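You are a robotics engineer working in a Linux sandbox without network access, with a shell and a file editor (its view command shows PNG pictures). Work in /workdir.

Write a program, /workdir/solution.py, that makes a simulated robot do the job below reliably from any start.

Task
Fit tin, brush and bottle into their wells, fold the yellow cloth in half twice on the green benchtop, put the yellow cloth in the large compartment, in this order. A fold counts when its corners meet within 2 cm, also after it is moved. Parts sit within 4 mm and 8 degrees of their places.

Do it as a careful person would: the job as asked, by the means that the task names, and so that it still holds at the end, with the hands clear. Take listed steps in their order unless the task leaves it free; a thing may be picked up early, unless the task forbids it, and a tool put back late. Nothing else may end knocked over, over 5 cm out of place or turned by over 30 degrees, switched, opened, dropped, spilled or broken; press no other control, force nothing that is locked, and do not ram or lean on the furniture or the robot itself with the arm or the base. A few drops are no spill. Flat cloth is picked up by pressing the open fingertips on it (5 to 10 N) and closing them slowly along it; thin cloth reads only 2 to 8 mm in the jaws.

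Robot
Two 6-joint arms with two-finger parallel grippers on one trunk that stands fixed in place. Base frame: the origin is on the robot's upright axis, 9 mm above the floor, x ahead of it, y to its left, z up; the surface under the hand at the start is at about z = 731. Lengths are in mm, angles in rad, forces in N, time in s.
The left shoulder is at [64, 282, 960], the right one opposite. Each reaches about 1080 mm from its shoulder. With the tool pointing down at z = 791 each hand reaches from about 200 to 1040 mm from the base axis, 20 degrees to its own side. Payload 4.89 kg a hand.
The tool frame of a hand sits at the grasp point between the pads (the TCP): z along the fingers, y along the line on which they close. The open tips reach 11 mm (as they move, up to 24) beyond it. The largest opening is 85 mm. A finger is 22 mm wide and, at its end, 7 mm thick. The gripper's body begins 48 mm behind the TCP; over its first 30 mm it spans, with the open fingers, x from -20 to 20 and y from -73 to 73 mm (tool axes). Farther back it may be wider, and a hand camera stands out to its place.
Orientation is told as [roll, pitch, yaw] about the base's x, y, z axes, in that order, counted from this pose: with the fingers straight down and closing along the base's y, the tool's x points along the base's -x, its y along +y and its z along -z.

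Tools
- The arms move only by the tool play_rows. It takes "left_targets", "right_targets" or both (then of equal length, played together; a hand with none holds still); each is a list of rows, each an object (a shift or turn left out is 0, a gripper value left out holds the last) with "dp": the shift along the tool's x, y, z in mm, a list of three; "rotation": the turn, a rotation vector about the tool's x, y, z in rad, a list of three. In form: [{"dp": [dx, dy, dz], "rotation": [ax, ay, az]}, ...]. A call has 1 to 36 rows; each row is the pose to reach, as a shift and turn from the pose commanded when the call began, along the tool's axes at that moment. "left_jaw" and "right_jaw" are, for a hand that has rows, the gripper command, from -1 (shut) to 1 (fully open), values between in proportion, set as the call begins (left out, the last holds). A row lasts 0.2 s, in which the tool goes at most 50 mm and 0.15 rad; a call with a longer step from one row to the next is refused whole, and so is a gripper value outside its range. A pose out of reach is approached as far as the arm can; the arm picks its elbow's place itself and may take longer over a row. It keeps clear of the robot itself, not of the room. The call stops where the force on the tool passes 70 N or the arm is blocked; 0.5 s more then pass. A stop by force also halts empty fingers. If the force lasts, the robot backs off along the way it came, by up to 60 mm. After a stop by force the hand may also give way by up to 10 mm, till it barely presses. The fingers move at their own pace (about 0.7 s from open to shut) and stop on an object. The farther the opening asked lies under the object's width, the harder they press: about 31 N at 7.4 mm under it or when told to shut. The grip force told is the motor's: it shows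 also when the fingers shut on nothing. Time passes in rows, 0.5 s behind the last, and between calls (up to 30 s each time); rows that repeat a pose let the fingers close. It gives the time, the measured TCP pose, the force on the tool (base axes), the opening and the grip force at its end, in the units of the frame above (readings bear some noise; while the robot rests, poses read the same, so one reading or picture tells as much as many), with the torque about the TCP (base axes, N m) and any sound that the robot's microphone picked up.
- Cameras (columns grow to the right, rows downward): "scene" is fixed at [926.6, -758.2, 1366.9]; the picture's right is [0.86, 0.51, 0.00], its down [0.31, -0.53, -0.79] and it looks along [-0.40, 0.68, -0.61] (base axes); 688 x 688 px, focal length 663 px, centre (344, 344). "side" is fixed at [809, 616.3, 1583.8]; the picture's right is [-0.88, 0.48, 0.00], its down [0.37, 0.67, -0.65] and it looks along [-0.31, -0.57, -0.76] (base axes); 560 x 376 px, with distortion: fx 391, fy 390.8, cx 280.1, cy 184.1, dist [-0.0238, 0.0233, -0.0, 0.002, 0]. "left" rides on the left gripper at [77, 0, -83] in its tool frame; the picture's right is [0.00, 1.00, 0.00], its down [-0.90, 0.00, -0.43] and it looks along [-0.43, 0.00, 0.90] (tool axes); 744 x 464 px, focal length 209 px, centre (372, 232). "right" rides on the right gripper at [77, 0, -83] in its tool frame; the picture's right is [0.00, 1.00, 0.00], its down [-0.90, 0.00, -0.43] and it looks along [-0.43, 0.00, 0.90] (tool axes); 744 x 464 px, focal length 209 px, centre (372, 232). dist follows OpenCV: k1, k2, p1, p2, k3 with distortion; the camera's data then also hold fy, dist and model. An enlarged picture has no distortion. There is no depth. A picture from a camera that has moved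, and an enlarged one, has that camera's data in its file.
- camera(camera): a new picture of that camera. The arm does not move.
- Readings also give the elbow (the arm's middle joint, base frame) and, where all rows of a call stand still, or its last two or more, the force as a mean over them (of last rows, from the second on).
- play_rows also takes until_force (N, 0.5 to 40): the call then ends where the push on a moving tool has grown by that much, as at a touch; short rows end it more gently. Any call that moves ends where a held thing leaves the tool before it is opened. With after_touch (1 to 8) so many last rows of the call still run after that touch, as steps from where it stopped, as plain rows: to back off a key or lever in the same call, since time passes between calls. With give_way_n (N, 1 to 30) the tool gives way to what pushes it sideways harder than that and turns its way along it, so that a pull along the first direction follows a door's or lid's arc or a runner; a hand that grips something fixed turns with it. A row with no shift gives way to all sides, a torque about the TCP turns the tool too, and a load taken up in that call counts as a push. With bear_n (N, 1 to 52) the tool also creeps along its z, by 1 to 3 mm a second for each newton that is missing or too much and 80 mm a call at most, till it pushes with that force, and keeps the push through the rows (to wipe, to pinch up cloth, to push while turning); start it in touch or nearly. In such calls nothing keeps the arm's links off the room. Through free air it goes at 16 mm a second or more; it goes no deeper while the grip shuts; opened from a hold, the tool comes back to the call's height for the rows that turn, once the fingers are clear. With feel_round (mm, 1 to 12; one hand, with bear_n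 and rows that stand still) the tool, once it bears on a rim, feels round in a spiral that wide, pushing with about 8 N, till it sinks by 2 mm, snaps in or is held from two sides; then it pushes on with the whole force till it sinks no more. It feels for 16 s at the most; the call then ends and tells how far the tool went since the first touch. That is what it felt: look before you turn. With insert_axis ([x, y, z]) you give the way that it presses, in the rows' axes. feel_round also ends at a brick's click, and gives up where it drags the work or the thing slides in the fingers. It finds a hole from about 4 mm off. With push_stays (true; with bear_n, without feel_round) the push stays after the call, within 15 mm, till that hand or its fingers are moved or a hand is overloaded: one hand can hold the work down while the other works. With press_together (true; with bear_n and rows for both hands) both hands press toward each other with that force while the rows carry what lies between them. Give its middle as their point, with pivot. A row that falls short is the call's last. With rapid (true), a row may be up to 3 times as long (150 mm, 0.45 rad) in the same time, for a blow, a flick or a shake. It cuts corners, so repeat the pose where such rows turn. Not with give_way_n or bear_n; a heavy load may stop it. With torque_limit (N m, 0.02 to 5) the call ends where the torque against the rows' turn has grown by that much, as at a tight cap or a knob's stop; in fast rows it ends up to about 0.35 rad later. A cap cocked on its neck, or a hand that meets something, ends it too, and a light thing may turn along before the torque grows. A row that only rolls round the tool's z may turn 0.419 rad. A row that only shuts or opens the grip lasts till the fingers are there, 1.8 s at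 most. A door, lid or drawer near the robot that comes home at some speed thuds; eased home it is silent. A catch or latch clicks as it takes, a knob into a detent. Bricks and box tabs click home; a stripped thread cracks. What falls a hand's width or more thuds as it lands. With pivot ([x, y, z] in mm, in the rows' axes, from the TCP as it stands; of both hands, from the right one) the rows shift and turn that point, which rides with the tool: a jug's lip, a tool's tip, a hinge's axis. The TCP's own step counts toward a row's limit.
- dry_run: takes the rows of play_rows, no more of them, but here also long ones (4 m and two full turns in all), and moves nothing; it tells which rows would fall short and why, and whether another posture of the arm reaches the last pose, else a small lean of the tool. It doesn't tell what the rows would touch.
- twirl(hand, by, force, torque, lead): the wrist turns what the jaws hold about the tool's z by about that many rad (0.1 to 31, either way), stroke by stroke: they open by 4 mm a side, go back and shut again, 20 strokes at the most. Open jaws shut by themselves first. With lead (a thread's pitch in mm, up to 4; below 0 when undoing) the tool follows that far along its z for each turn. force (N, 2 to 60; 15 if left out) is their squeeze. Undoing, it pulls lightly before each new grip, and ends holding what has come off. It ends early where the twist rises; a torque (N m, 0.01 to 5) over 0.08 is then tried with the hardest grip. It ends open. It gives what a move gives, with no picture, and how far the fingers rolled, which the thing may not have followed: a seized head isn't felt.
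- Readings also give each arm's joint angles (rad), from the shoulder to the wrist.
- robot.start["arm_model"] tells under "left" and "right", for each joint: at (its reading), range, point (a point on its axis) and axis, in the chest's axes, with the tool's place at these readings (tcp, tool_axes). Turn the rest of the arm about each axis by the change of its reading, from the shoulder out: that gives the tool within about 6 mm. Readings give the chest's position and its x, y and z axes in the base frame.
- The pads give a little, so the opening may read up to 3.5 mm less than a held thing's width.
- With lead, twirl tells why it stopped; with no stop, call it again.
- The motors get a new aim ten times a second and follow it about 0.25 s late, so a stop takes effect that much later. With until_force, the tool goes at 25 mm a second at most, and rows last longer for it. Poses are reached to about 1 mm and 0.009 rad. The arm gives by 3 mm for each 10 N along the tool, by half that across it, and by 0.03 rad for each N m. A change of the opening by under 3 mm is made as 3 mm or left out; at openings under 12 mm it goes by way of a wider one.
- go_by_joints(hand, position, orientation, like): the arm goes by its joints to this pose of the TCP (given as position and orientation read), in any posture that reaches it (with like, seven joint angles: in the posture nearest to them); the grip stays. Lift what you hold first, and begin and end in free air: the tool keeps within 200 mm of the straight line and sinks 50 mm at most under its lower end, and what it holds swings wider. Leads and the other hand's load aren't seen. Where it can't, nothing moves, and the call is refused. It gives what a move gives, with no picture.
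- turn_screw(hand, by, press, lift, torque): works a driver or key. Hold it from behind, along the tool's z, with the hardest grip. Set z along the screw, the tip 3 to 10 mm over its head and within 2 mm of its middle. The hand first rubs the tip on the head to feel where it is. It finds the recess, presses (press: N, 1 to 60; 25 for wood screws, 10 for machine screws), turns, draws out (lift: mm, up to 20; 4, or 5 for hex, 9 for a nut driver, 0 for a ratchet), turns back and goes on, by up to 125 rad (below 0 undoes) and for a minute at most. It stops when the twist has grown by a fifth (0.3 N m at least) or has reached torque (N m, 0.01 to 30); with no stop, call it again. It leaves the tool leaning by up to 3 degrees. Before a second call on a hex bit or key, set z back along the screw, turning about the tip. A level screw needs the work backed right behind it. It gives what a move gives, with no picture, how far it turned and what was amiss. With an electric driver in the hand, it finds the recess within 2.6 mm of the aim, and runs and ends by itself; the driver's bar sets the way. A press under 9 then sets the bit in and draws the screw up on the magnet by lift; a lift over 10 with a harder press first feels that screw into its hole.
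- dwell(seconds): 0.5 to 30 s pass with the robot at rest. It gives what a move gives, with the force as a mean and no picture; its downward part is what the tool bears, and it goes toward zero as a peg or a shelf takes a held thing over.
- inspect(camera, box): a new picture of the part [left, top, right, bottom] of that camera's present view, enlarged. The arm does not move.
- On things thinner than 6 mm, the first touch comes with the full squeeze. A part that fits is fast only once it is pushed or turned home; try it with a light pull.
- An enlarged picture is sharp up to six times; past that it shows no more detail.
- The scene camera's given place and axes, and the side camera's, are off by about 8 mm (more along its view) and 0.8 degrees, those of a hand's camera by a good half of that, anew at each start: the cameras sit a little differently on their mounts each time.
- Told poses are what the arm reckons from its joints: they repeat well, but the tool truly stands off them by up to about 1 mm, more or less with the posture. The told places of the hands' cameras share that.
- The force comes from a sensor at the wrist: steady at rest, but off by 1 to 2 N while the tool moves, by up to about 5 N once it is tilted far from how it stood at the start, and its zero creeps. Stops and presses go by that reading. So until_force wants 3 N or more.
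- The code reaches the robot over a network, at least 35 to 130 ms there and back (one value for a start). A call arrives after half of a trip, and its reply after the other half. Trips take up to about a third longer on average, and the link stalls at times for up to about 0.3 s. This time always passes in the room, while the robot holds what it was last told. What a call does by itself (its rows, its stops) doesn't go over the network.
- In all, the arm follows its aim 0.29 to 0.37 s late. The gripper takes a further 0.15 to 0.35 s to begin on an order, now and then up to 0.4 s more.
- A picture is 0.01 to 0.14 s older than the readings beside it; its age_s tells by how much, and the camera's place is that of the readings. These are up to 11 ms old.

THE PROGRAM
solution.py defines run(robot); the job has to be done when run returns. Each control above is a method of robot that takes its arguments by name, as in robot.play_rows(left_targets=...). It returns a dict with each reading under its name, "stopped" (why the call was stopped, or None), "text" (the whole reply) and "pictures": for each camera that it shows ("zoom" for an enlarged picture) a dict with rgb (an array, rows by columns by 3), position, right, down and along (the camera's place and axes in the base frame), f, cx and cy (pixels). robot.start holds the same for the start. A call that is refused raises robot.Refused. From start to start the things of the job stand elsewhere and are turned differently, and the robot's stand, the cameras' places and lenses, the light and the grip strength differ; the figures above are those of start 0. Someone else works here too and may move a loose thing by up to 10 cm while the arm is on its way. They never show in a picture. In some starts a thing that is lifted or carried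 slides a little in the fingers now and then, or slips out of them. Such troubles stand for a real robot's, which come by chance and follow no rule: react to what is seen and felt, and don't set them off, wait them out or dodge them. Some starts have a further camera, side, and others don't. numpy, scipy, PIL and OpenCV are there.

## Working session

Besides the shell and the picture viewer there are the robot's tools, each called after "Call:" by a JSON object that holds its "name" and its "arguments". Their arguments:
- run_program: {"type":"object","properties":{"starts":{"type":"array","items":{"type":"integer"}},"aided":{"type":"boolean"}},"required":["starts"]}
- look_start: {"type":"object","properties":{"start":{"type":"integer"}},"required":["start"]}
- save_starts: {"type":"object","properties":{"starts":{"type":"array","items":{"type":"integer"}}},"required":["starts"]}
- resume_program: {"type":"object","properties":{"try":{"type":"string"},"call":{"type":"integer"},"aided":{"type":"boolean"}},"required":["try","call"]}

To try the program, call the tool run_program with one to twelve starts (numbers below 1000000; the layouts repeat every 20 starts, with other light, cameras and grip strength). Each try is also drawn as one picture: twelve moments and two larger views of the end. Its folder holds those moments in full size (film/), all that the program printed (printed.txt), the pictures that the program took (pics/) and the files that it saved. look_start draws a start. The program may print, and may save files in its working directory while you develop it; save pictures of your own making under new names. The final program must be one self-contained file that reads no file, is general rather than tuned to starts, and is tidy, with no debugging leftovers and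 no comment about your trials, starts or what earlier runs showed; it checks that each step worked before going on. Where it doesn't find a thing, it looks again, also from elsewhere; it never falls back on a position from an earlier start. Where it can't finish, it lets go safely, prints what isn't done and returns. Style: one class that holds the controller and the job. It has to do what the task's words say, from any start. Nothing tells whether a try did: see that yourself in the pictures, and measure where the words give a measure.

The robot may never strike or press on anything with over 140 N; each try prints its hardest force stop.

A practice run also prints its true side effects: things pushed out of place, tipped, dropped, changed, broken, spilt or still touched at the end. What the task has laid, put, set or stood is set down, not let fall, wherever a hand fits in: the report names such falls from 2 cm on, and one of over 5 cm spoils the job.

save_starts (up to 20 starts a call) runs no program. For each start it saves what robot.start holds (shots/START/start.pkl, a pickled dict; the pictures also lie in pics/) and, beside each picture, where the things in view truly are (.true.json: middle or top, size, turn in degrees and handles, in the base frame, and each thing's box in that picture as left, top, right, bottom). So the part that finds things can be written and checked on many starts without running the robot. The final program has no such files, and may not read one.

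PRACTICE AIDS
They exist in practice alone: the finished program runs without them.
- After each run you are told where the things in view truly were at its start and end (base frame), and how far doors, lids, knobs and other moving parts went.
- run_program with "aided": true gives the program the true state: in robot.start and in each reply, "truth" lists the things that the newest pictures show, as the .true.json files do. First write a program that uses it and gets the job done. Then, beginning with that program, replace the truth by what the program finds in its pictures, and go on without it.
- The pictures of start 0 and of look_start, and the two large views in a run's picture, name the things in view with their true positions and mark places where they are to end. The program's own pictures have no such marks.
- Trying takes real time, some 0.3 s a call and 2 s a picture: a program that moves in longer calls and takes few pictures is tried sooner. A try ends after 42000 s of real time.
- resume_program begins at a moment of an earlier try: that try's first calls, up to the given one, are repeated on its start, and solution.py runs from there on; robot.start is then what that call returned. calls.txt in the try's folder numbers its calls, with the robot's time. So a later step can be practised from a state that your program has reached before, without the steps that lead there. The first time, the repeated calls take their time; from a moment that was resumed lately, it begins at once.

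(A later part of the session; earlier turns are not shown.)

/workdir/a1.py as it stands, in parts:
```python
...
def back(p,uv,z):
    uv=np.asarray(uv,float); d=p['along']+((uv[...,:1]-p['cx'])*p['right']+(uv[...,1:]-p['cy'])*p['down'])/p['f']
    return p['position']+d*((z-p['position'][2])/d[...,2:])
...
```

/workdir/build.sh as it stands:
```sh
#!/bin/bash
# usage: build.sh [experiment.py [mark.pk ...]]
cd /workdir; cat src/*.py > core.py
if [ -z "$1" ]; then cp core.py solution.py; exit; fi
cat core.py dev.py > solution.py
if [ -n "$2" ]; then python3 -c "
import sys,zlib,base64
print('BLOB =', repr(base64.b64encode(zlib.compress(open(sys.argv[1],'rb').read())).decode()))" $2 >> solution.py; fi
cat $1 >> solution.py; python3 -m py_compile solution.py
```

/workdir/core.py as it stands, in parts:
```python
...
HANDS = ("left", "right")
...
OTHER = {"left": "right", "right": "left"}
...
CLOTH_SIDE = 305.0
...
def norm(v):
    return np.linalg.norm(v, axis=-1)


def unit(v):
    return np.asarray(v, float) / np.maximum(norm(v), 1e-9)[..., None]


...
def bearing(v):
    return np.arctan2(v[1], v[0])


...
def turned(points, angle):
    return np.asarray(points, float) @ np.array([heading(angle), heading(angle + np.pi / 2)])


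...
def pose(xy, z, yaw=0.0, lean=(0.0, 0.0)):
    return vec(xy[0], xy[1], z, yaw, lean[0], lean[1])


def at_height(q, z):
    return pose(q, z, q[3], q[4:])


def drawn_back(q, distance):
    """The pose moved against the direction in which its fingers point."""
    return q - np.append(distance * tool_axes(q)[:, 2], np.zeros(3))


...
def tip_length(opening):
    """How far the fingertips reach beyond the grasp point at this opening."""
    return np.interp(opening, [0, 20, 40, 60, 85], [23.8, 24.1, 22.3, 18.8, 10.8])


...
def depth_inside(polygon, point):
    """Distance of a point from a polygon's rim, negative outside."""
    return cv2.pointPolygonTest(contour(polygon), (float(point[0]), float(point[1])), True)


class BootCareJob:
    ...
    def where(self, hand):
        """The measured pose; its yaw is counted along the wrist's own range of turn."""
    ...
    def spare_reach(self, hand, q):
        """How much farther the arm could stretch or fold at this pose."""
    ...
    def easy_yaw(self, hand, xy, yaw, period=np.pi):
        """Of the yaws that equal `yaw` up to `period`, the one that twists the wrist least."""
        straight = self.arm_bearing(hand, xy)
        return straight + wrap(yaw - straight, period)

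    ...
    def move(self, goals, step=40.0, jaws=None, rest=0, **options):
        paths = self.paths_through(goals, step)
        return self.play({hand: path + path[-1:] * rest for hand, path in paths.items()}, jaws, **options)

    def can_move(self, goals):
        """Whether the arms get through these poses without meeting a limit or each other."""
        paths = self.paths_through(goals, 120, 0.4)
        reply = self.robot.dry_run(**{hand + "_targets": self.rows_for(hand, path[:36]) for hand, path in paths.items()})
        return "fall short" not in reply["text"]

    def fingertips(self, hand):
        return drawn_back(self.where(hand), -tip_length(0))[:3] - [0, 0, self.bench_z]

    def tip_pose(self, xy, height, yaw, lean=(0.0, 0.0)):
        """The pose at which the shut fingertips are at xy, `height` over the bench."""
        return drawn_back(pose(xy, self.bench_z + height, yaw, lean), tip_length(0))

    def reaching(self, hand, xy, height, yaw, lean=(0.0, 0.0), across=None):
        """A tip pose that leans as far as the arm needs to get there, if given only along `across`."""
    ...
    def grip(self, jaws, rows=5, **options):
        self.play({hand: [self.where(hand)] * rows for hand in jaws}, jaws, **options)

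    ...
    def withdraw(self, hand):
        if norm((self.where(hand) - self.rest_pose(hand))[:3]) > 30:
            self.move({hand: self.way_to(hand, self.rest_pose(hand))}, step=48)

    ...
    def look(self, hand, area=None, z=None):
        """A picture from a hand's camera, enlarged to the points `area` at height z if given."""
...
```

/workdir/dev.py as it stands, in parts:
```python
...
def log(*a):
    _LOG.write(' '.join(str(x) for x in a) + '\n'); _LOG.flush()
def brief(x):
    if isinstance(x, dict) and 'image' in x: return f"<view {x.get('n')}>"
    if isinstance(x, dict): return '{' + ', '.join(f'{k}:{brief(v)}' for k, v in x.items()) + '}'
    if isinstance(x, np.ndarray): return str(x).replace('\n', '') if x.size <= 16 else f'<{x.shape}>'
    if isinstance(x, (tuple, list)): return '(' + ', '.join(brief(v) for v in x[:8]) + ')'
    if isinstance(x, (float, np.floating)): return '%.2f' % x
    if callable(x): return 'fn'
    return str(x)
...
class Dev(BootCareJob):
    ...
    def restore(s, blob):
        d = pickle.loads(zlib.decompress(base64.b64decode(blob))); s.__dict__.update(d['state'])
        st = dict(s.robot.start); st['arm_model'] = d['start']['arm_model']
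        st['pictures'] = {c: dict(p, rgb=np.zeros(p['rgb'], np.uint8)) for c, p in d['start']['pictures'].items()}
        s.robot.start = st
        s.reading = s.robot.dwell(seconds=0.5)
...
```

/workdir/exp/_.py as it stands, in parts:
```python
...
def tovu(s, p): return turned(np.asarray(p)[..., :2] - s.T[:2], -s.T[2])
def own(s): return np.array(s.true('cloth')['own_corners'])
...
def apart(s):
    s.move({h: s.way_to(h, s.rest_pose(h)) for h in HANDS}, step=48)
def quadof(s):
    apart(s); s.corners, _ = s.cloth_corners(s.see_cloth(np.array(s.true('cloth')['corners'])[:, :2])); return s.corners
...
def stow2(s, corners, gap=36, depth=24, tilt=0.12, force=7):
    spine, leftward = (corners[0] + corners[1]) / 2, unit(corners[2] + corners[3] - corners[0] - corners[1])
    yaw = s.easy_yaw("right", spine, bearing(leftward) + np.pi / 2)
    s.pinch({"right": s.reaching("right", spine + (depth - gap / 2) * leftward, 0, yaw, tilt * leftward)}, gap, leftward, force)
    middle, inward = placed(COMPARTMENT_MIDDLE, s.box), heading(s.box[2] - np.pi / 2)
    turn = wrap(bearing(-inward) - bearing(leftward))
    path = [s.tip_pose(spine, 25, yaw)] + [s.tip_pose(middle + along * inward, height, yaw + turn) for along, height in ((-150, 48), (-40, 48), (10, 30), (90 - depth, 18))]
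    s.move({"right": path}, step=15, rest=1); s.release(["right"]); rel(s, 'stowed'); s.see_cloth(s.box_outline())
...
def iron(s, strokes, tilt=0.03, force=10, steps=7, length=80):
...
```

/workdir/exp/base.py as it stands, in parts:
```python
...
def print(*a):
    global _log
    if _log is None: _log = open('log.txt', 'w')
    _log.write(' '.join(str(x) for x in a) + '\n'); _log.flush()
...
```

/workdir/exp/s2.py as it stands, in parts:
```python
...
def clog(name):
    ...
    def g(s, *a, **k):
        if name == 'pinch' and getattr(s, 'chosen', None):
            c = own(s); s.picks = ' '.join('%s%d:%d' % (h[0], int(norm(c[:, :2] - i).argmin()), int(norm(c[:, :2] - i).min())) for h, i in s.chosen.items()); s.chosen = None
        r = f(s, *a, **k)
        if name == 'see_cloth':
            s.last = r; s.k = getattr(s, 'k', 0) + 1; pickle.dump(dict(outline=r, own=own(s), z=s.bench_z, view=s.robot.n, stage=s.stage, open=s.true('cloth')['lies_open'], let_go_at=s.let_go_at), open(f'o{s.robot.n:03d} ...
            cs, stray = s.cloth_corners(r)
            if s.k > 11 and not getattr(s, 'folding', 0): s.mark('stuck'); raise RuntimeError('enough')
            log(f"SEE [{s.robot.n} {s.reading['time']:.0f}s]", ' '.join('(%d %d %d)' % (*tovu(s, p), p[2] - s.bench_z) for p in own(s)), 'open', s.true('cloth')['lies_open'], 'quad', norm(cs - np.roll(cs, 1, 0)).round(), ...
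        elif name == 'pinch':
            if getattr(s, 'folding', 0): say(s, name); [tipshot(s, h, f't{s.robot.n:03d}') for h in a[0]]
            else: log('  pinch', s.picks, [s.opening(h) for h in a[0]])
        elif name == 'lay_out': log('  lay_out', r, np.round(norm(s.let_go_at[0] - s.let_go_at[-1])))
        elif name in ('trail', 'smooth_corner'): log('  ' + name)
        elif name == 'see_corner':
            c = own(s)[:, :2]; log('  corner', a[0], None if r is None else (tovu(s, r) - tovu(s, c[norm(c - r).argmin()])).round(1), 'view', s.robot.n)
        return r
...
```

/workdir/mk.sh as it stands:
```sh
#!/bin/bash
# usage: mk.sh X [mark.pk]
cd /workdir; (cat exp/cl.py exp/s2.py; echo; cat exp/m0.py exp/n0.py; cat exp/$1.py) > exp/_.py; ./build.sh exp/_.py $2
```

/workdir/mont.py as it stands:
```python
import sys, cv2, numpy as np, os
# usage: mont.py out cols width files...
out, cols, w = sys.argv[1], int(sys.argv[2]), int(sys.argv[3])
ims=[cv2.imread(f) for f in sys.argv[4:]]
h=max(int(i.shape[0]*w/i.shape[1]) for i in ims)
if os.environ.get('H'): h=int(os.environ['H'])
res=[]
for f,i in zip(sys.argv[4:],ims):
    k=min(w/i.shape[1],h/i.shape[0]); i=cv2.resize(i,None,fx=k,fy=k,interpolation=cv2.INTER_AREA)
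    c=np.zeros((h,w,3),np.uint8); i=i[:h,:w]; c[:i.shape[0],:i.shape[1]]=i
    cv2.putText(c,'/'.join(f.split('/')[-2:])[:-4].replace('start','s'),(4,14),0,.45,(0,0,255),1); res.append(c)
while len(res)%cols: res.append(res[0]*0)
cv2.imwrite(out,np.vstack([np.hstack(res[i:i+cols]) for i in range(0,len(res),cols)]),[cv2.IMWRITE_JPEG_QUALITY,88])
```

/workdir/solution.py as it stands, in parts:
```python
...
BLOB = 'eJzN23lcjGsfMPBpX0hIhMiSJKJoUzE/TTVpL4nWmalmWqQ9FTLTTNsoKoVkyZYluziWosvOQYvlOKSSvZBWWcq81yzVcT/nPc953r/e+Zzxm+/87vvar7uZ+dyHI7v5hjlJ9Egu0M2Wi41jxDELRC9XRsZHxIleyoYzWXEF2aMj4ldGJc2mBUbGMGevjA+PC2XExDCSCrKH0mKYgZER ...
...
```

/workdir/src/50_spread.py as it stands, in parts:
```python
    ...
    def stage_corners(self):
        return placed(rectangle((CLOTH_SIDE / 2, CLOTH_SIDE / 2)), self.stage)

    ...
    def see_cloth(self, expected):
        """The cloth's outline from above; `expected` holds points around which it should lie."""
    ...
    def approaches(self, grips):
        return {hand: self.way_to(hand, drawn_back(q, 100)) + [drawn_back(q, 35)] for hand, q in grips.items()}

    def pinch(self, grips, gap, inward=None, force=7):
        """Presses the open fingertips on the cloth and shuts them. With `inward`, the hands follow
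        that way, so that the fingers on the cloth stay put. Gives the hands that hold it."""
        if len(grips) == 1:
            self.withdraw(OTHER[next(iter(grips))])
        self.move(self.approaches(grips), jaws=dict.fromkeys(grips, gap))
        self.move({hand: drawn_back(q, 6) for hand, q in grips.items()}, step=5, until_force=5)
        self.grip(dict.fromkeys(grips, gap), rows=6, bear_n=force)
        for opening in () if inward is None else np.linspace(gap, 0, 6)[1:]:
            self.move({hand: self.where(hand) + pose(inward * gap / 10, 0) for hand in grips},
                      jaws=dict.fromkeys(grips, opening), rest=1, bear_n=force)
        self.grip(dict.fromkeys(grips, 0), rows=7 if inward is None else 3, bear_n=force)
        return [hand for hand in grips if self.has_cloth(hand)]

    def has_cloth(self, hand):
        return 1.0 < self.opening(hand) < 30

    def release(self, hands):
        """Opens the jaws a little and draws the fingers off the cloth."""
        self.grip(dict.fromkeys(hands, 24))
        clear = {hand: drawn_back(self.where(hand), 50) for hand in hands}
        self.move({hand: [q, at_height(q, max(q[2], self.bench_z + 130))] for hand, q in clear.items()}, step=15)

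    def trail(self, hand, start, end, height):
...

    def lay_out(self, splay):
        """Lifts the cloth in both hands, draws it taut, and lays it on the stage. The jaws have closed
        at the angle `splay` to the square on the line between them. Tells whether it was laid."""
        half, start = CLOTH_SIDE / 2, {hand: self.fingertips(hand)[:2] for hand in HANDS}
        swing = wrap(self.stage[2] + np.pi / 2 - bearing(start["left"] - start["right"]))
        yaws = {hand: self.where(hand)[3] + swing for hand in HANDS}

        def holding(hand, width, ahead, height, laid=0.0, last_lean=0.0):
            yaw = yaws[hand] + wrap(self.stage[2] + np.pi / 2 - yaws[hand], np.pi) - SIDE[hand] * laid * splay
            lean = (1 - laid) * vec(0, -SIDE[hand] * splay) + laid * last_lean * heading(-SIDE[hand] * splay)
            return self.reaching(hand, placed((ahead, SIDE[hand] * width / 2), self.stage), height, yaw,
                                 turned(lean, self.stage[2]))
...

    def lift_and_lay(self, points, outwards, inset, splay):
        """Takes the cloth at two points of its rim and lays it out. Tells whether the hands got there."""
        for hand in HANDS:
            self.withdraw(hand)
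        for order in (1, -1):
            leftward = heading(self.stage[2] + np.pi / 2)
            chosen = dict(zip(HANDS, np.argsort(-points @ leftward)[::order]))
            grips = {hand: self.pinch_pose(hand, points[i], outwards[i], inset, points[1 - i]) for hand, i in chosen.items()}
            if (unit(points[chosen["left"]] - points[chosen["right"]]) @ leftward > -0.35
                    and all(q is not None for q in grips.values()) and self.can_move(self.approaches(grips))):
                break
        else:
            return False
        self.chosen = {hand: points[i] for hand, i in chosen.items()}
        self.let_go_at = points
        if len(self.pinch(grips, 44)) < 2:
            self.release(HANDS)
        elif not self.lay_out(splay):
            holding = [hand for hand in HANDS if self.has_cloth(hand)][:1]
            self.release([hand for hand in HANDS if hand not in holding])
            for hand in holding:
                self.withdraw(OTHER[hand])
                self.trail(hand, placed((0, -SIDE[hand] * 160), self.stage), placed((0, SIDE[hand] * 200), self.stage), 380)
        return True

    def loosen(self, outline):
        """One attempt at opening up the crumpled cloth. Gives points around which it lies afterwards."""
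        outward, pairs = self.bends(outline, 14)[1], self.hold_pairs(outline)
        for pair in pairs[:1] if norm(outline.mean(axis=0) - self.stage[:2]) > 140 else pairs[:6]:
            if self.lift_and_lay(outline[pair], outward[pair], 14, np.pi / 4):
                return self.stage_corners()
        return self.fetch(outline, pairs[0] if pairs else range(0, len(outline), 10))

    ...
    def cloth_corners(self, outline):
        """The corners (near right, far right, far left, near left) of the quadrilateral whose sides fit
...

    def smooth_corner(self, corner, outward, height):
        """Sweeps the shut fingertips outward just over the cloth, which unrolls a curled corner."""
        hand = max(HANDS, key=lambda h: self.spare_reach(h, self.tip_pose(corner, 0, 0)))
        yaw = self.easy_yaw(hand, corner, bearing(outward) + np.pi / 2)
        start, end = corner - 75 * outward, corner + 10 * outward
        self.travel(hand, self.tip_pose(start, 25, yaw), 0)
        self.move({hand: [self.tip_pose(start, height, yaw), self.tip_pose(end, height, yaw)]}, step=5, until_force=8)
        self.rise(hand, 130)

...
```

```bash
cd /workdir && d=$(ls -d runs/* | tail -1); echo $d; cut -c1-210 $d/log.txt
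```

```text
runs/038_start0
SEE [4 745s] (-6 -123 0) (-5 187 8) (-305 189 10) (-317 -111 6) open 1.0 quad [314. 315. 308. 310.] stray 7 [6. 3. 7. 7.] 
OFFS start (4 -1 z7) (-2 -4 z0) (8 7 z9) (6 6 z11)
  pinch l1:6 r0:6 [2.0, 2.3]
  lay_out True 277.0
SEE [20 797s] (-310 -111 6) (-310 197 1) (-3 198 0) (-2 -105 5) open 0.99 quad [309. 310. 312. 312.] stray 9 [-0.  5.  6.  9.] 
OFFS laid (-1 0 z7) (4 0 z6) (4 -4 z0) (5 -2 z2)
[25 812s] iron: (-310 -111 6) (-310 197 2) (-3 199 0) (-2 -105 5) open 0.99 top 8.799999999999955 | l(-274 160 1) w9.5 F[ 1  0 10] r(-459 -675 256) w23.9 F[ 0 -1  1]
[26 813s] iron: (-310 -111 6) (-310 197 8) (-3 199 0) (-2 -105 5) open 1.0 top 9.799999999999955 | l(-277 163 1) w19.6 F[0 0 8] r(-459 -675 256) w23.9 F[ 0 -1  1]
[27 814s] iron: (-310 -111 6) (-310 197 9) (-3 199 0) (-2 -105 5) open 0.99 top 9.799999999999955 | l(-281 166 0) w30.1 F[ 1 -1 10] r(-459 -675 256) w23.9 F[ 0 -1  1]
[28 816s] iron: (-310 -111 6) (-317 199 0) (-3 199 0) (-2 -105 5) open 1.0 top 7.7999999999999545 | l(-285 170 0) w40.3 F[ 1 -1  8] r(-459 -675 256) w23.9 F[ 0 -1  1]
[29 818s] iron: (-310 -111 6) (-316 198 0) (-3 199 0) (-2 -105 5) open 1.0 top 7.7999999999999545 | l(-289 174 -1) w50.4 F[ 1 -1  8] r(-459 -675 256) w23.9 F[-1 -1  1]
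[30 819s] iron: (-310 -111 6) (-312 198 0) (-3 199 0) (-2 -105 5) open 0.99 top 7.7999999999999545 | l(-292 176 -3) w61.2 F[ 2 -1  5] r(-459 -675 256) w23.9 F[ 0 -1  1]
[31 820s] iron: (-310 -111 6) (-312 198 0) (-3 199 0) (-2 -105 5) open 0.99 top 7.7999999999999545 | l(-296 180 -6) w70.7 F[ 2 -1  6] r(-459 -675 256) w23.9 F[ 0 -1  1]
[37 837s] iron: (-310 -111 6) (-313 199 0) (-1 201 0) (-2 -105 5) open 0.99 top 7.7999999999999545 | l(-40 165 1) w10.1 F[ 1 -1  9] r(-460 -675 255) w23.9 F[ 0 -1  1]
[38 838s] iron: (-310 -111 6) (-313 199 0) (0 203 0) (-2 -105 5) open 0.99 top 7.7999999999999545 | l(-37 168 1) w20.0 F[ 0 -1  9] r(-460 -675 255) w23.9 F[ 0 -1  1]
[39 840s] iron: (-310 -111 6) (-313 199 0) (0 204 0) (-2 -105 5) open 0.99 top 7.7999999999999545 | l(-34 172 0) w30.4 F[-1 -1 10] r(-460 -675 255) w23.9 F[ 0 -1  1]
[40 841s] iron: (-310 -111 6) (-312 199 0) (0 205 0) (-2 -105 5) open 0.99 top 7.7999999999999545 | l(-31 175 0) w40.9 F[-2  0 10] r(-460 -675 255) w23.9 F[ 0 -1  1]
[41 842s] iron: (-310 -111 6) (-312 199 0) (-1 204 0) (-2 -105 5) open 0.99 top 7.7999999999999545 | l(-27 178 -1) w50.4 F[ 0 -2  8] r(-460 -675 255) w23.9 F[-1 -1  1]
[42 844s] iron: (-310 -111 6) (-312 199 0) (-1 204 0) (-2 -105 5) open 0.99 top 7.7999999999999545 | l(-23 183 -3) w60.8 F[0 0 7] r(-460 -675 255) w23.9 F[ 0 -1  1]
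[43 846s] iron: (-310 -111 6) (-312 199 0) (-1 204 0) (-2 -105 5) open 0.99 top 7.7999999999999545 | l(-20 186 -6) w71.3 F[ 0 -1  6] r(-460 -675 255) w23.9 F[0 0 2]
SEE [47 850s] (-310 -111 6) (-312 199 0) (0 205 0) (-2 -105 5) open 0.99 quad [308. 310. 312. 311.] stray 5 [0. 5. 1. 5.] 
OFFS ironed (-1 0 z7) (4 0 z6) (-3 -1 z0) (0 -2 z0)
  pinch l2:4 r3:1 [2.9, 2.3]
  lay_out True 279.0
SEE [63 902s] (-7 -130 0) (-26 175 0) (-309 189 5) (-308 -106 10) open 0.99 quad [308. 310. 311. 311.] stray 18 [14.  3. 18.  1.] 
OFFS laid (14 -4 z11) (0 -2 z0) (26 17 z0) (-1 2 z6)
SEE [90 956s] (-8 -130 0) (0 181 0) (-309 189 5) (-318 -117 6) open 0.99 quad [311. 310. 311. 312.] stray 6 [3. 3. 6. 2.] 
OFFS ironed (1 -3 z7) (0 -1 z0) (2 3 z0) (0 2 z6)
END 956.2 real 436.93795585632324 cpu 1.538681342
```

```bash
cd /workdir && H=420 python3 mont.py view/m.jpg 2 560 runs/038_start0/v020.png runs/038_start0/v047.png runs/038_start0/v063.png runs/038_start0/v090.png
```

```text
(no output)
```

View /workdir/view/m.jpg

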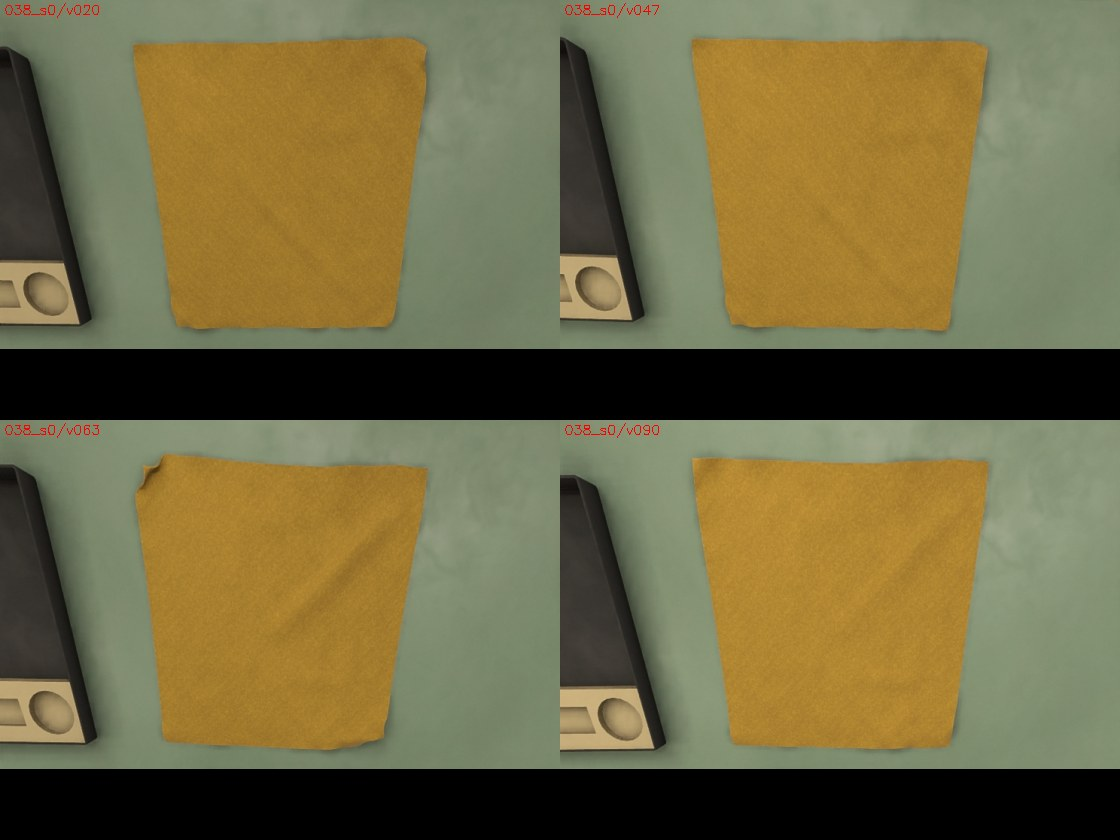

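```bash
cd /workdir && python3 - <<'EOF'
import re
p='src/50_spread.py'; t=open(p).read()
i=t.index('    def smooth_corner')
t=t[:i]+'''    def iron(self, strokes):
        """Flattens curled hems. A stroke is a start and a direction: one fingertip pins the cloth at
        the start while the opening jaws push the other along."""
        grips = {}
        for hand, (start, outward) in strokes.items():
            across = turned(outward, np.pi / 2)
            grips[hand] = self.reaching(hand, start, 0, self.easy_yaw(hand, start, bearing(across)), 0.03 * outward, across)
        if len(grips) > 1 and not self.can_move(self.approaches(grips)):
            for hand in grips:
                self.iron({hand: strokes[hand]})
            return
        self.press_on(grips, 0, force=10)
        for opening in range(10, 71, 10):
            sink = min(tip_length(opening) - tip_length(opening - 10), 0)
            self.move({hand: self.where(hand) + pose(5 * outward, sink) for hand, (_, outward) in strokes.items()},
                      jaws=dict.fromkeys(grips, opening), rest=1, bear_n=10)
        self.draw_off(grips)

    def handier(self, xy):
        return max(HANDS, key=lambda hand: self.spare_reach(hand, self.tip_pose(xy, 0, 0)))

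    def spread(self, expected):
        """Works the cloth until it lies flat on the stage. Gives its corners."""
        ironed = np.full(4, np.inf)
        for _ in range(30):
            outline = self.see_cloth(expected)
            corners, stray = self.cloth_corners(outline)
            square = stray < 60 and abs(norm(corners - np.roll(corners, 1, axis=0)) - CLOTH_SIDE - 3).max() < 16
            bluntness = np.array([-depth_inside(outline, corner) for corner in corners])
            tips = outline[[norm(outline - corner).argmin() for corner in corners]]
            diagonals = unit(corners - corners.mean(axis=0))
            if square and norm(corners - self.stage_corners()).max() < 85:
                if stray < 12 and bluntness.max() < (6 if np.isinf(ironed[0]) else 8):
                    return corners
                curled = np.flatnonzero((bluntness > 6) & (bluntness < ironed - 3))
                for i in curled:
                    outward = unit(unit(corners[i] - tips[i]) + diagonals[i])
                    self.iron({self.handier(corners[i]): (corners[i] - max(60, 2 * bluntness[i] + 18) * outward, outward)})
                if len(curled):
                    expected, ironed = corners, bluntness
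                    continue
            expected, ironed = self.stage_corners(), np.full(4, np.inf)
            if not (square and self.lift_and_lay(tips[1:3], diagonals[1:3])):
                expected = self.loosen(outline)
        raise RuntimeError("the cloth would not lie flat")
'''
t=t.replace('''    def pinch(self, grips, gap, inward=None, force=7):
        """Presses the open fingertips on the cloth and shuts them. With `inward`, the hands follow
        that way, so that the fingers on the cloth stay put. Gives the hands that hold it."""
        if len(grips) == 1:
            self.withdraw(OTHER[next(iter(grips))])
        self.move(self.approaches(grips), jaws=dict.fromkeys(grips, gap))
        self.move({hand: drawn_back(q, 6) for hand, q in grips.items()}, step=5, until_force=5)
        self.grip(dict.fromkeys(grips, gap), rows=6, bear_n=force)
''','''    def press_on(self, grips, gap, force):
        """Sets the fingertips down at these poses and presses them on the cloth."""
        if len(grips) == 1:
            self.withdraw(OTHER[next(iter(grips))])
        self.move(self.approaches(grips), jaws=dict.fromkeys(grips, gap))
        self.move({hand: drawn_back(q, 6) for hand, q in grips.items()}, step=5, until_force=5)
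        self.grip(dict.fromkeys(grips, gap), rows=6, bear_n=force)

    def pinch(self, grips, gap, inward=None, force=7):
        """Presses the open fingertips on the cloth and shuts them. With `inward`, the hands follow
        that way, so that the fingers on the cloth stay put. Gives the hands that hold it."""
        self.press_on(grips, gap, force)
''')
t=t.replace('''    def release(self, hands):
        """Opens the jaws a little and draws the fingers off the cloth."""
        self.grip(dict.fromkeys(hands, 24))
        clear = {hand: drawn_back(self.where(hand), 50) for hand in hands}
        self.move({hand: [q, at_height(q, max(q[2], self.bench_z + 130))] for hand, q in clear.items()}, step=15)
''','''    def draw_off(self, hands):
        clear = {hand: drawn_back(self.where(hand), 50) for hand in hands}
        self.move({hand: [q, at_height(q, max(q[2], self.bench_z + 130))] for hand, q in clear.items()}, step=17)

    def release(self, hands):
        """Opens the jaws a little and draws the fingers off the cloth."""
        self.grip(dict.fromkeys(hands, 24))
        self.draw_off(hands)
''')
t=t.replace('''    def lay_out(self, splay):
        """Lifts the cloth in both hands, draws it taut, and lays it on the stage. The jaws have closed
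        at the angle `splay` to the square on the line between them. Tells whether it was laid."""
        half, start =''','''    def lay_out(self):
        """Lifts the cloth by two corners, draws it taut, and lays it on the stage. Tells whether it was laid."""
        splay = np.pi / 4
        half, start =''')
t=t.replace('def lift_and_lay(self, points, outwards, inset, splay)','def lift_and_lay(self, points, outwards)').replace('outwards[i], inset, points','outwards[i], 14, points').replace('self.lay_out(splay)','self.lay_out()').replace('outward[pair], 14, np.pi / 4)','outward[pair])')
open(p,'w').write(t)
p='exp/s2.py'; t=open(p).read(); t=t.replace('smooth_corner','iron').replace('s.k > 11','s.k > 14'); open(p,'w').write(t)
EOF
cat > exp/n0.py <<'EOF'
def offs(s, tag, c):
    o = own(s); out = unit(c - c.mean(0)); r = []
    for x, d in zip(c, out):
        p = o[norm(o[:, :2] - x).argmin()]; e = turned(p[:2] - x, -bearing(d)); r.append('(%d %d z%d)' % (round(-e[0]), round(e[1]), round(p[2] - s.bench_z)))
    log('OFFS', tag, ' '.join(r))
def rel1(s, tag):
    c = own(s); p = np.column_stack([tovu(s, c), c[:, 2] - s.bench_z])[s.order]; p[:2, :2] -= p[0, :2]; p[2:, :2] -= p[3, :2]
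    log('REL', tag, ' '.join('(%d %d %d)' % tuple(x.round()) for x in p))
def flip(s, c, second, insets=(14, 14), beyond=0, shift=0, tilt=0.03, low=10, gap=40, depth=31, pull=0, finish='iron', pics=False):
    R = rel if second else rel1
    if not second: o = own(s)[:, :2]; s.order = [int(norm(o - c[i]).argmin()) for i in (3, 2, 1, 0)]
    carried, targets = (c[[1, 0]], c[[2, 3]]) if second else (c[[2, 1]], c[[3, 0]])
    way = unit((targets - carried).sum(0)); across = turned(way, np.pi / 2); targets = targets - shift * across; apart(s)
    def paths_for(hands, splays):
        paths = {}
        for hand, corner, target, inward, inset, splay in zip(hands, carried, targets, (across, -across), insets, splays):
            start = corner + inset * inward + depth * way; end = target + inset * inward + (beyond - depth) * way
            yaw = s.easy_yaw(hand, (start + end) / 2, bearing(inward), 2 * np.pi); apex = 0.42 * norm(end - start)
            arc = ((0.03, 25), (0.3, 0.85 * apex), (0.5, apex), (0.7, 0.75 * apex), (0.9, 35), (1, low))
            paths[hand] = [s.reaching(hand, start - gap / 2 * way, 0, yaw, splay * inward + tilt * way, across=across)] + [s.reaching(hand, start + k * (end - start), z, yaw, splay * inward) for k, z in arc]
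        return paths
    for o in ((hands, (splay * share, splay * (1 - share))) for splay in (0, 0.3, 0.4, 0.5, 0.6)[second:] for share in (0.8, 0.5, 0.2) for hands in (HANDS, HANDS[::-1])):
        paths = paths_for(*o); G = {h: p[0] for h, p in paths.items()}
        if s.can_move({h: s.approaches(G)[h] + p for h, p in paths.items()}): break
    else: raise RuntimeError('no plan')
    log('plan', brief(o)); s.pinch(G, gap, way); log('WIDTHS', [s.opening(h) for h in o[0]]); R(s, 'pinch')
    s.move({h: p[1:3] for h, p in paths.items()}, step=15, rest=1)
    if second: s.look(o[0][1])
    s.move({h: p[3:] for h, p in paths.items()}, step=15, rest=1); R(s, 'down')
    ends = {h: s.fingertips(h)[:2] for h in o[0]}
    if finish == 'push':
        s.grip(dict.fromkeys(G, 20)); s.move({h: s.where(h) + pose((depth + 5) * way, -low / 2) for h in G}, step=5); s.draw_off(G)
    else: s.release(G)
    R(s, 'released')
    if pics: quadof(s)
    st = {h: (e - 24 * way, way) for h, e in ends.items()}
    if second:
        for h in st: s.iron({s.handier(ends[h]): st[h]})
    else: s.iron(st)
    R(s, 'fold%d' % (1 + second))
EOF
cat > exp/n1.py <<'EOF'
@guarded
def run(s):
    s.restore(BLOB); s.k = 0
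    c = s.spread(s.stage_corners()); offs(s, 'flat', c); s.folding = 1
    flip(s, c, 0, shift=7, pics=1); c = quadof(s)
    flip(s, c, 1, tilt=0.06, low=14, beyond=4, pics=1); c = quadof(s)
    stow2(s, c)
EOF
./mk.sh n1 runs/020_start0/mark_flat.pk
```

```text
(no output)
```

Call:
{"name": "resume_program", "arguments": {"try": "020_start0", "call": 259, "aided": true}}

```text
start 0: the program ran to its end; ended at 1031 s after 135 calls; force stops 0; side effects: none; picture: runs/039_start0/film.png
truly, at the start (base frame, mm): red balm tin middle [557.0, 405.0, 743.0], turned 30.0 degrees; boot brush middle [581.0, 296.0, 745.0], turned 75.0 degrees; small oil bottle middle [532.0, 163.0, 764.0], turned -27.0 degrees; yellow cloth middle [764.0, 230.0, 752.0], its own corners [[713.0, 371.0, 736.0], [737.0, 219.0, 731.0], [889.0, 146.0, 731.0], [675.0, 188.0, 731.0]], 28% lying open; green benchtop top [816.0, -4.0, 731.0], turned -86.0 degrees; large compartment top [644.0, -351.0, 735.0], turned -86.0 degrees; black care box middle [684.0, -348.0, 746.0], turned -86.0 degrees
truly, at the end (base frame, mm): red balm tin middle [557.0, 405.0, 743.0], turned 30.0 degrees; boot brush middle [476.0, 543.0, 745.0], turned 35.0 degrees; small oil bottle middle [576.0, 549.0, 764.0], turned 20.0 degrees; yellow cloth middle [645.0, -351.0, 746.0], its own corners [[560.0, -311.0, 737.0], [741.0, -299.0, 769.0], [537.0, -260.0, 758.0], [557.0, -312.0, 744.0]], 32% lying open; green benchtop top [816.0, -4.0, 731.0], turned -86.0 degrees; large compartment top [644.0, -351.0, 735.0], turned -86.0 degrees; black care box middle [684.0, -348.0, 746.0], turned -86.0 degrees
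```

```bash
cd /workdir && d=$(ls -d runs/* | tail -1); echo $d; cut -c1-210 $d/log.txt; ls $d/*.png | tr '\n' ' '
```

```text
runs/039_start0
SEE [4 745s] (-6 -123 0) (-5 187 8) (-305 189 10) (-317 -111 6) open 1.0 quad [314. 315. 308. 310.] stray 7 [5. 4. 7. 6.] 
  iron
  iron
SEE [31 804s] (-6 -123 0) (-3 186 7) (-309 195 5) (-316 -110 6) open 0.99 quad [312. 315. 309. 310.] stray 6 [5. 4. 6. 3.] 
OFFS flat (4 -1 z7) (-1 -4 z0) (7 4 z8) (0 4 z6)
plan ((left, right), (0.00, 0.00))
[42 828s] pinch: (-34 -121 0) (-26 180 7) (-311 196 5) (-315 -110 6) open 0.94 top 12.799999999999955 | l(-26 174 0) w6.8 F[3 0 7] r(-34 -105 1) w2.3 F[1 0 7]
WIDTHS [6.8, 2.3]
REL pinch (0 0 6) (285 -16 8) (281 -12 0) (0 0 7)
   STOP 45 stopped in row 5 (left hand): the held thing left the tool; the commanded pose is now the measured one
REL down (0 0 4) (245 -155 9) (33 -2 9) (0 0 8)
REL released (0 0 4) (247 -155 9) (28 -5 16) (0 0 8)
SEE [52 850s] (-293 -113 15) (-52 45 8) (-299 200 3) (-321 -108 7) open 0.59 quad [335.  93. 287. 305.] stray 44 [ 7. -0. 29. 21.] [29, 289, 291, 310, 310, 314]
  iron
REL fold1 (0 0 4) (235 -170 10) (7 11 14) (0 0 6)
SEE [68 885s] (-316 -100 13) (-62 31 9) (-297 201 3) (-323 -110 5) open 0.58 quad [338. 202. 223. 270.] stray 65  [15, 286, 290, 297, 302, 313]
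plan ((left, right), (0.24, 0.06))
   TEXT 72 ['left hand (row 1: joint 3 at its end (1 is at the shoulder); short by 7.0 mm and 0.0 ']
[80 916s] pinch: (-318 -87 0) (-61 32 9) (-297 201 3) (-311 -89 0) open 0.57 top 35.799999999999955 | l(-133 -87 2) w0.0 F[ 1 -1  8] r(-307 -86 2) w7.2 F[ 0 -3  7]
WIDTHS [0.0, 7.2]
REL pinch (0 0 4) (236 -169 10) (-21 -289 1) (-13 -291 1) xy 291 3d 291
REL down (0 0 4) (139 -243 9) (-45 -70 15) (-36 -73 13) xy 280 3d 280
REL released (0 0 4) (139 -243 9) (-42 -59 13) (-35 -68 21) xy 280 3d 280
SEE [91 941s] (-299 206 12) (-117 22 8) (-257 265 3) (-291 197 20) open 0.38 quad [198. 123. 273. 202.] stray 37 [12. 18. 15. 15.] [14, 73, 78, 248, 259, 280]
  iron
  iron
REL fold2 (0 0 5) (138 -242 9) (-40 -57 2) (-37 -53 11) xy 279 3d 279
SEE [117 989s] (-297 207 1) (-118 22 8) (-257 264 4) (-293 212 10) open 0.39 quad [205. 212. 109. 255.] stray 42 [13. 14.  8. 17.] [11, 64, 70, 257, 258, 279]
[127 1013s] pinch: (-284 212 1) (-127 21 9) (-248 272 3) (-281 214 10) open 0.35 top 30.799999999999955 | l(-359 741 257) w85.1 F[0 0 0] r(-254 81 3) w4.3 F[ 0 -4  7]
REL stowed (0 0 27) (201 -53 38) (19 -52 6) (16 -53 13) xy 207 3d 207
SEE [135 1031s] (-276 -288 5) (-95 -289 37) (-296 -235 26) (-279 -289 12) open 0.32 quad [180. 173. 153. 220.] stray 22 [22. 17. 19. 14.] [8, 57, 60, 184, 186, 208]
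END 1030.9 real 724.9913783073425 cpu 2.242747628
runs/039_start0/film.png runs/039_start0/t042.png runs/039_start0/t043.png runs/039_start0/t080.png runs/039_start0/t081.png runs/039_start0/t127.png runs/039_start0/v003.png runs/039_start0/v004.png runs/039_start0/v030.png runs/039_start0/v031.png runs/039_start0/v051.png runs/039_start0/v052.png runs/039_start0/v067.png runs/039_start0/v068.png runs/039_start0/v084.png runs/039_start0/v090.png runs/039_start0/v091.png runs/039_start0/v116.png runs/039_start0/v117.png runs/039_start0/v134.png runs/039_start0/v135.png 
```

```bash
cd /workdir && H=300 python3 mont.py view/m.jpg 3 440 runs/039_start0/{v031,t042,t043,v052,t081}.png; grep -h "pinch:" runs/02[5-9]_start*/log.txt runs/03[0-5]_start*/log.txt | sed 's/.*|//' | grep -o "w[0-9.]*" | paste - - | awk '{printf "%s/%s ", $1, $2}' | tr -d w
```

```text
0.0/6.5 0.0/2.9 1.6/2.3 6.8/2.9 85.1/8.5 2.3/2.0 2.3/4.3 85.1/7.9 85.1/3.2 3.6/3.6 85.1/2.0 12.4/4.9 3.2/3.6 3.6/23.6 
```

View /workdir/view/m.jpg

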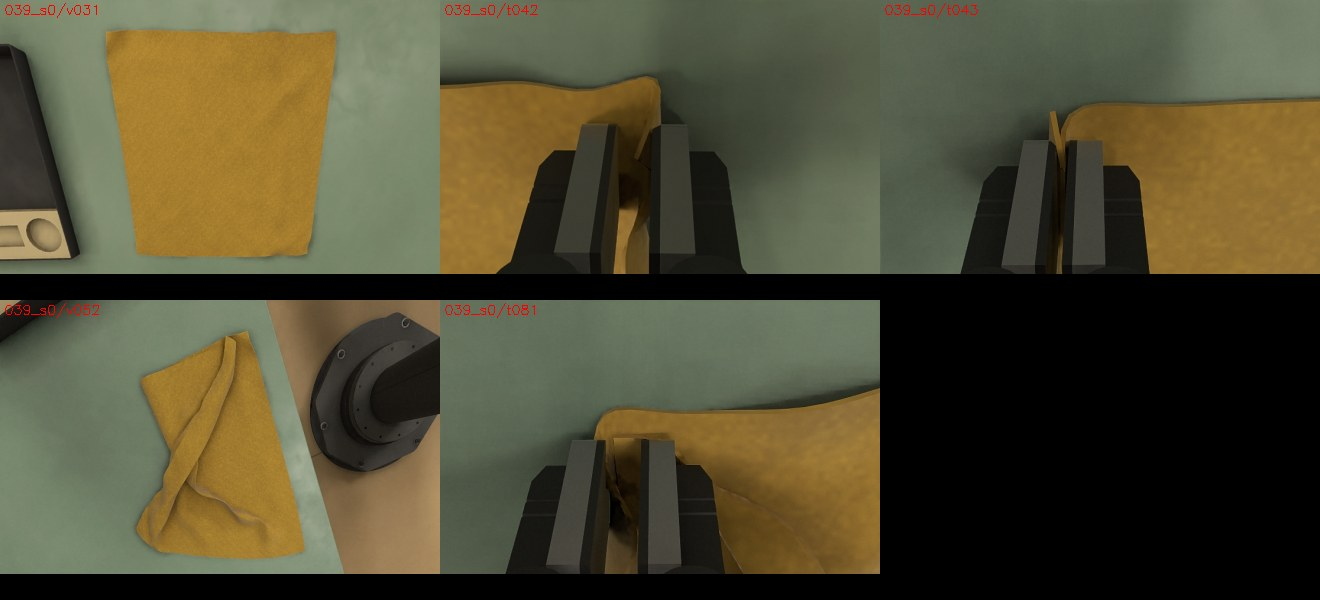

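```bash
cd /workdir && cat > a4.py <<'EOF'
import sys,re,glob
rows=[]
for f in sorted(sum((glob.glob(f'runs/{r}_start*/log.txt') for r in sys.argv[1:]),[])):
    L=open(f).read().split('\n')
    for i,l in enumerate(L):
        m=re.match(r'  pinch l\d:(\d+) r\d:(\d+) \[([\d.]+), ([\d.]+)\]',l)
        if m:
            nxt=' '.join(L[i+1:i+3])
            for k,h in enumerate(('left','right')):
                rows.append((int(m[1+k]),float(m[3+k]),f'({h} hand): the held' in nxt))
for name,sel in (('corner',lambda d:d<16),('hem',lambda d:d>=28)):
    R=[r for r in rows if sel(r[0])]
    print(name,len(R))
    for lo,hi in ((0,1),(1,1.9),(1.9,2.7),(2.7,4.5),(4.5,7),(7,30)):
        S=[r for r in R if lo<=r[1]<hi]; print('  ',lo,hi,len(S),'lost',sum(r[2] for r in S))
EOF
python3 a4.py 020 021 022 023 024 028 029 030 031 032 033 034 035 037; grep -h "pinch:" runs/037_start*/log.txt runs/028_start*/log.txt | sed 's/.*|//' | grep -o "w[0-9.]*" | paste - - | awk '{printf "%s/%s ", $1, $2}' | tr -d w; ls runs | cut -c1-3 | uniq -c | awk '$1>1{printf "%s:%s ", $2,$1}'
```

```text
corner 161
   0 1 3 lost 0
   1 1.9 23 lost 1
   1.9 2.7 98 lost 0
   2.7 4.5 28 lost 0
   4.5 7 3 lost 0
   7 30 6 lost 2
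hem 110
   0 1 3 lost 0
   1 1.9 0 lost 0
   1.9 2.7 67 lost 0
   2.7 4.5 34 lost 0
   4.5 7 2 lost 0
   7 30 4 lost 0
2.9/2.0 7.6/2.3 1.6/24.5 2.0/2.0 5.9/2.0 2.0/20.0 2.0/2.3 4.0/3.2 3.2/20.0 2.0/2.0 85.1/2.3 0.0/2.3 2.5/2.5 4.7/1.9 2.8/19.5 1.9/2.5 7.8/7.8 2.5/20.1 2.3/2.3 9.9/7.6 3.9/23.9 3.7/2.3 2.3/6.4 3.7/20.5 2.0/2.0 2.3/2.3 2.3/20.3 2.0/2.0 2.3/1.6 2.0/19.5 2.1/2.1 3.1/2.1 1.7/19.5 2.6/2.6 2.9/7.0 0.0/20.5 2.6/2.6 24.3/5.1 2.9/24.0 2.5/2.5 4.5/4.5 2.5/24.0 2.4/2.9 0.0/7.2 3.1/24.0 2.3/2.0 2.3/4.3 003:4 004:2 005:4 006:6 007:4 008:3 014:8 037:12 
```

```bash
cd /workdir && python3 - <<'EOF'
p='src/50_spread.py'; t=open(p).read()
a=t.index('        """Presses the open fingertips on the cloth and shuts them.'); b=t.index('        return [hand for hand in grips if self.has_cloth(hand)]')
t=t[:a]+'''        """Presses the open fingertips on the cloth and shuts them. With `inward`, they first push it that
        way by as much as the shutting draws it back. Gives the hands that hold it."""
        self.press_on(grips, gap, force)
        if inward is not None:
            self.move({hand: self.where(hand) + pose(inward * gap / 2, 0) for hand in grips}, step=5, rest=1, bear_n=force)
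        self.grip(dict.fromkeys(grips, 0), rows=7, bear_n=force)
'''+t[b:]
open(p,'w').write(t)
EOF
cat > exp/n1.py <<'EOF'
@guarded
def run(s):
    s.restore(BLOB); s.k = 0
    c = quadof(s); offs(s, 'flat', c); s.folding = 1
    flip(s, c, 0, shift=7, pics=1, gap=44, depth=34); c = quadof(s)
    if abs(norm(c[0] - c[1]) - 160) > 20: return
    flip(s, c, 1, tilt=0.06, low=14, beyond=4, pics=1, gap=44, depth=34); c = quadof(s)
    if abs(norm(c[0] - c[3]) - 160) > 20: return
    stow2(s, c)
EOF
./mk.sh n1 runs/020_start0/mark_flat.pk
```

```text
(no output)
```

Call:
{"name": "resume_program", "arguments": {"try": "020_start0", "call": 259, "aided": true}}

```text
start 0: the program ran to its end; ended at 973 s after 97 calls; force stops 0; side effects: none; picture: runs/040_start0/film.png
truly, at the start (base frame, mm): red balm tin middle [557.0, 405.0, 743.0], turned 30.0 degrees; boot brush middle [581.0, 296.0, 745.0], turned 75.0 degrees; small oil bottle middle [532.0, 163.0, 764.0], turned -27.0 degrees; yellow cloth middle [764.0, 230.0, 752.0], its own corners [[713.0, 371.0, 736.0], [737.0, 219.0, 731.0], [889.0, 146.0, 731.0], [675.0, 188.0, 731.0]], 28% lying open; green benchtop top [816.0, -4.0, 731.0], turned -86.0 degrees; large compartment top [644.0, -351.0, 735.0], turned -86.0 degrees; black care box middle [684.0, -348.0, 746.0], turned -86.0 degrees
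truly, at the end (base frame, mm): red balm tin middle [557.0, 405.0, 743.0], turned 30.0 degrees; boot brush middle [476.0, 543.0, 745.0], turned 35.0 degrees; small oil bottle middle [576.0, 549.0, 764.0], turned 20.0 degrees; yellow cloth middle [631.0, -359.0, 740.0], its own corners [[591.0, -294.0, 744.0], [605.0, -284.0, 745.0], [540.0, -296.0, 741.0], [541.0, -318.0, 744.0]], 26% lying open; green benchtop top [816.0, -4.0, 731.0], turned -86.0 degrees; large compartment top [644.0, -351.0, 735.0], turned -86.0 degrees; black care box middle [684.0, -348.0, 746.0], turned -86.0 degrees
```

```bash
cd /workdir && d=$(ls -d runs/* | tail -1); echo $d; cut -c1-210 $d/log.txt; cat > looks.sh <<'EOF'
#!/bin/bash
# overhead looks of a run
for f in $1/o*.pk; do echo $f | sed 's#/o\([0-9]*\).pk#/v\1.png#'; done
EOF
chmod +x looks.sh; H=260 python3 mont.py view/m.jpg 4 400 $(./looks.sh $d) $d/t*.png
```

```text
runs/040_start0
SEE [5 752s] (-6 -123 0) (-5 187 8) (-305 189 10) (-317 -111 6) open 1.0 quad [314. 315. 308. 310.] stray 7 [5. 3. 7. 7.] 
OFFS flat (4 -1 z7) (-2 -4 z0) (8 7 z9) (6 6 z11)
plan ((left, right), (0.00, 0.00))
[12 772s] pinch: (-39 -121 0) (-28 180 25) (-309 190 9) (-317 -111 6) open 0.95 top 25.799999999999955 | l(-29 175 0) w1.6 F[ 0 -2  7] r(-39 -104 1) w2.3 F[-1 -1  8]
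WIDTHS [1.6, 2.3]
REL pinch (0 0 10) (281 -10 26) (278 -10 1) (0 0 7)
REL down (0 0 10) (38 5 35) (32 -2 9) (0 0 8)
REL released (0 0 11) (62 4 20) (48 -3 5) (0 0 8)
SEE [22 794s] (-269 -113 4) (-247 192 19) (-309 189 10) (-317 -110 7) open 0.51 quad [305. 156. 323. 153.] stray 33 [2. 5. 1. 8.] [48, 63, 299, 305, 307, 311]
  iron
REL fold1 (0 0 7) (68 1 15) (37 -3 19) (0 0 7)
SEE [38 830s] (-278 -112 18) (-249 193 14) (-317 192 6) (-315 -110 6) open 0.52 quad [314. 155. 319. 154.] stray 6 [6. 4. 2. 5.] [39, 69, 303, 308, 308, 311]
plan ((left, right), (0.24, 0.06))
[46 857s] pinch: (-271 -113 28) (-245 190 14) (-313 191 7) (-295 -83 18) open 0.48 top 28.799999999999955 | l(-176 -82 2) w4.0 F[ 0 -1  8] r(-303 -81 1) w5.2 F[ 0 -2  7]
WIDTHS [4.0, 5.2]
REL pinch (0 0 8) (68 -1 15) (42 -305 29) (18 -275 18) xy 307 3d 308
REL down (0 0 7) (69 9 12) (68 8 17) (25 -24 32) xy 69 3d 69
REL released (0 0 7) (70 9 10) (68 10 11) (8 0 10) xy 70 3d 70
SEE [57 881s] (-250 201 10) (-248 200 9) (-318 191 6) (-310 192 9) open 0.26 quad [159. 162. 155. 153.] stray 9 [-1.  3.  1.  9.] [2, 9, 61, 62, 69, 70]
  iron
  iron
REL fold2 (0 0 5) (71 9 9) (69 10 10) (7 0 10) xy 71 3d 71
SEE [84 938s] (-250 203 9) (-248 202 8) (-319 193 4) (-312 193 9) open 0.26 quad [153. 160. 159. 155.] stray 5 [-1.  3.  2.  5.] [2, 9, 63, 65, 70, 71]
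[90 956s] pinch: (-268 200 9) (-258 206 11) (-325 197 5) (-322 175 7) open 0.23 top 48.799999999999955 | l(-359 741 256) w85.1 F[1 0 0] r(-224 77 4) w3.6 F[1 0 7]
REL stowed (0 0 10) (66 7 14) (51 -2 13) (-1 -22 13) xy 72 3d 72
SEE [97 973s] (-244 -273 12) (-230 -264 13) (-295 -272 9) (-296 -294 12) open 0.26 quad [161. 151. 157. 164.] stray 8 [0. 2. 3. 8.] [17, 22, 51, 55, 66, 72]
END 972.6 real 641.8558115959167 cpu 1.952369513
```

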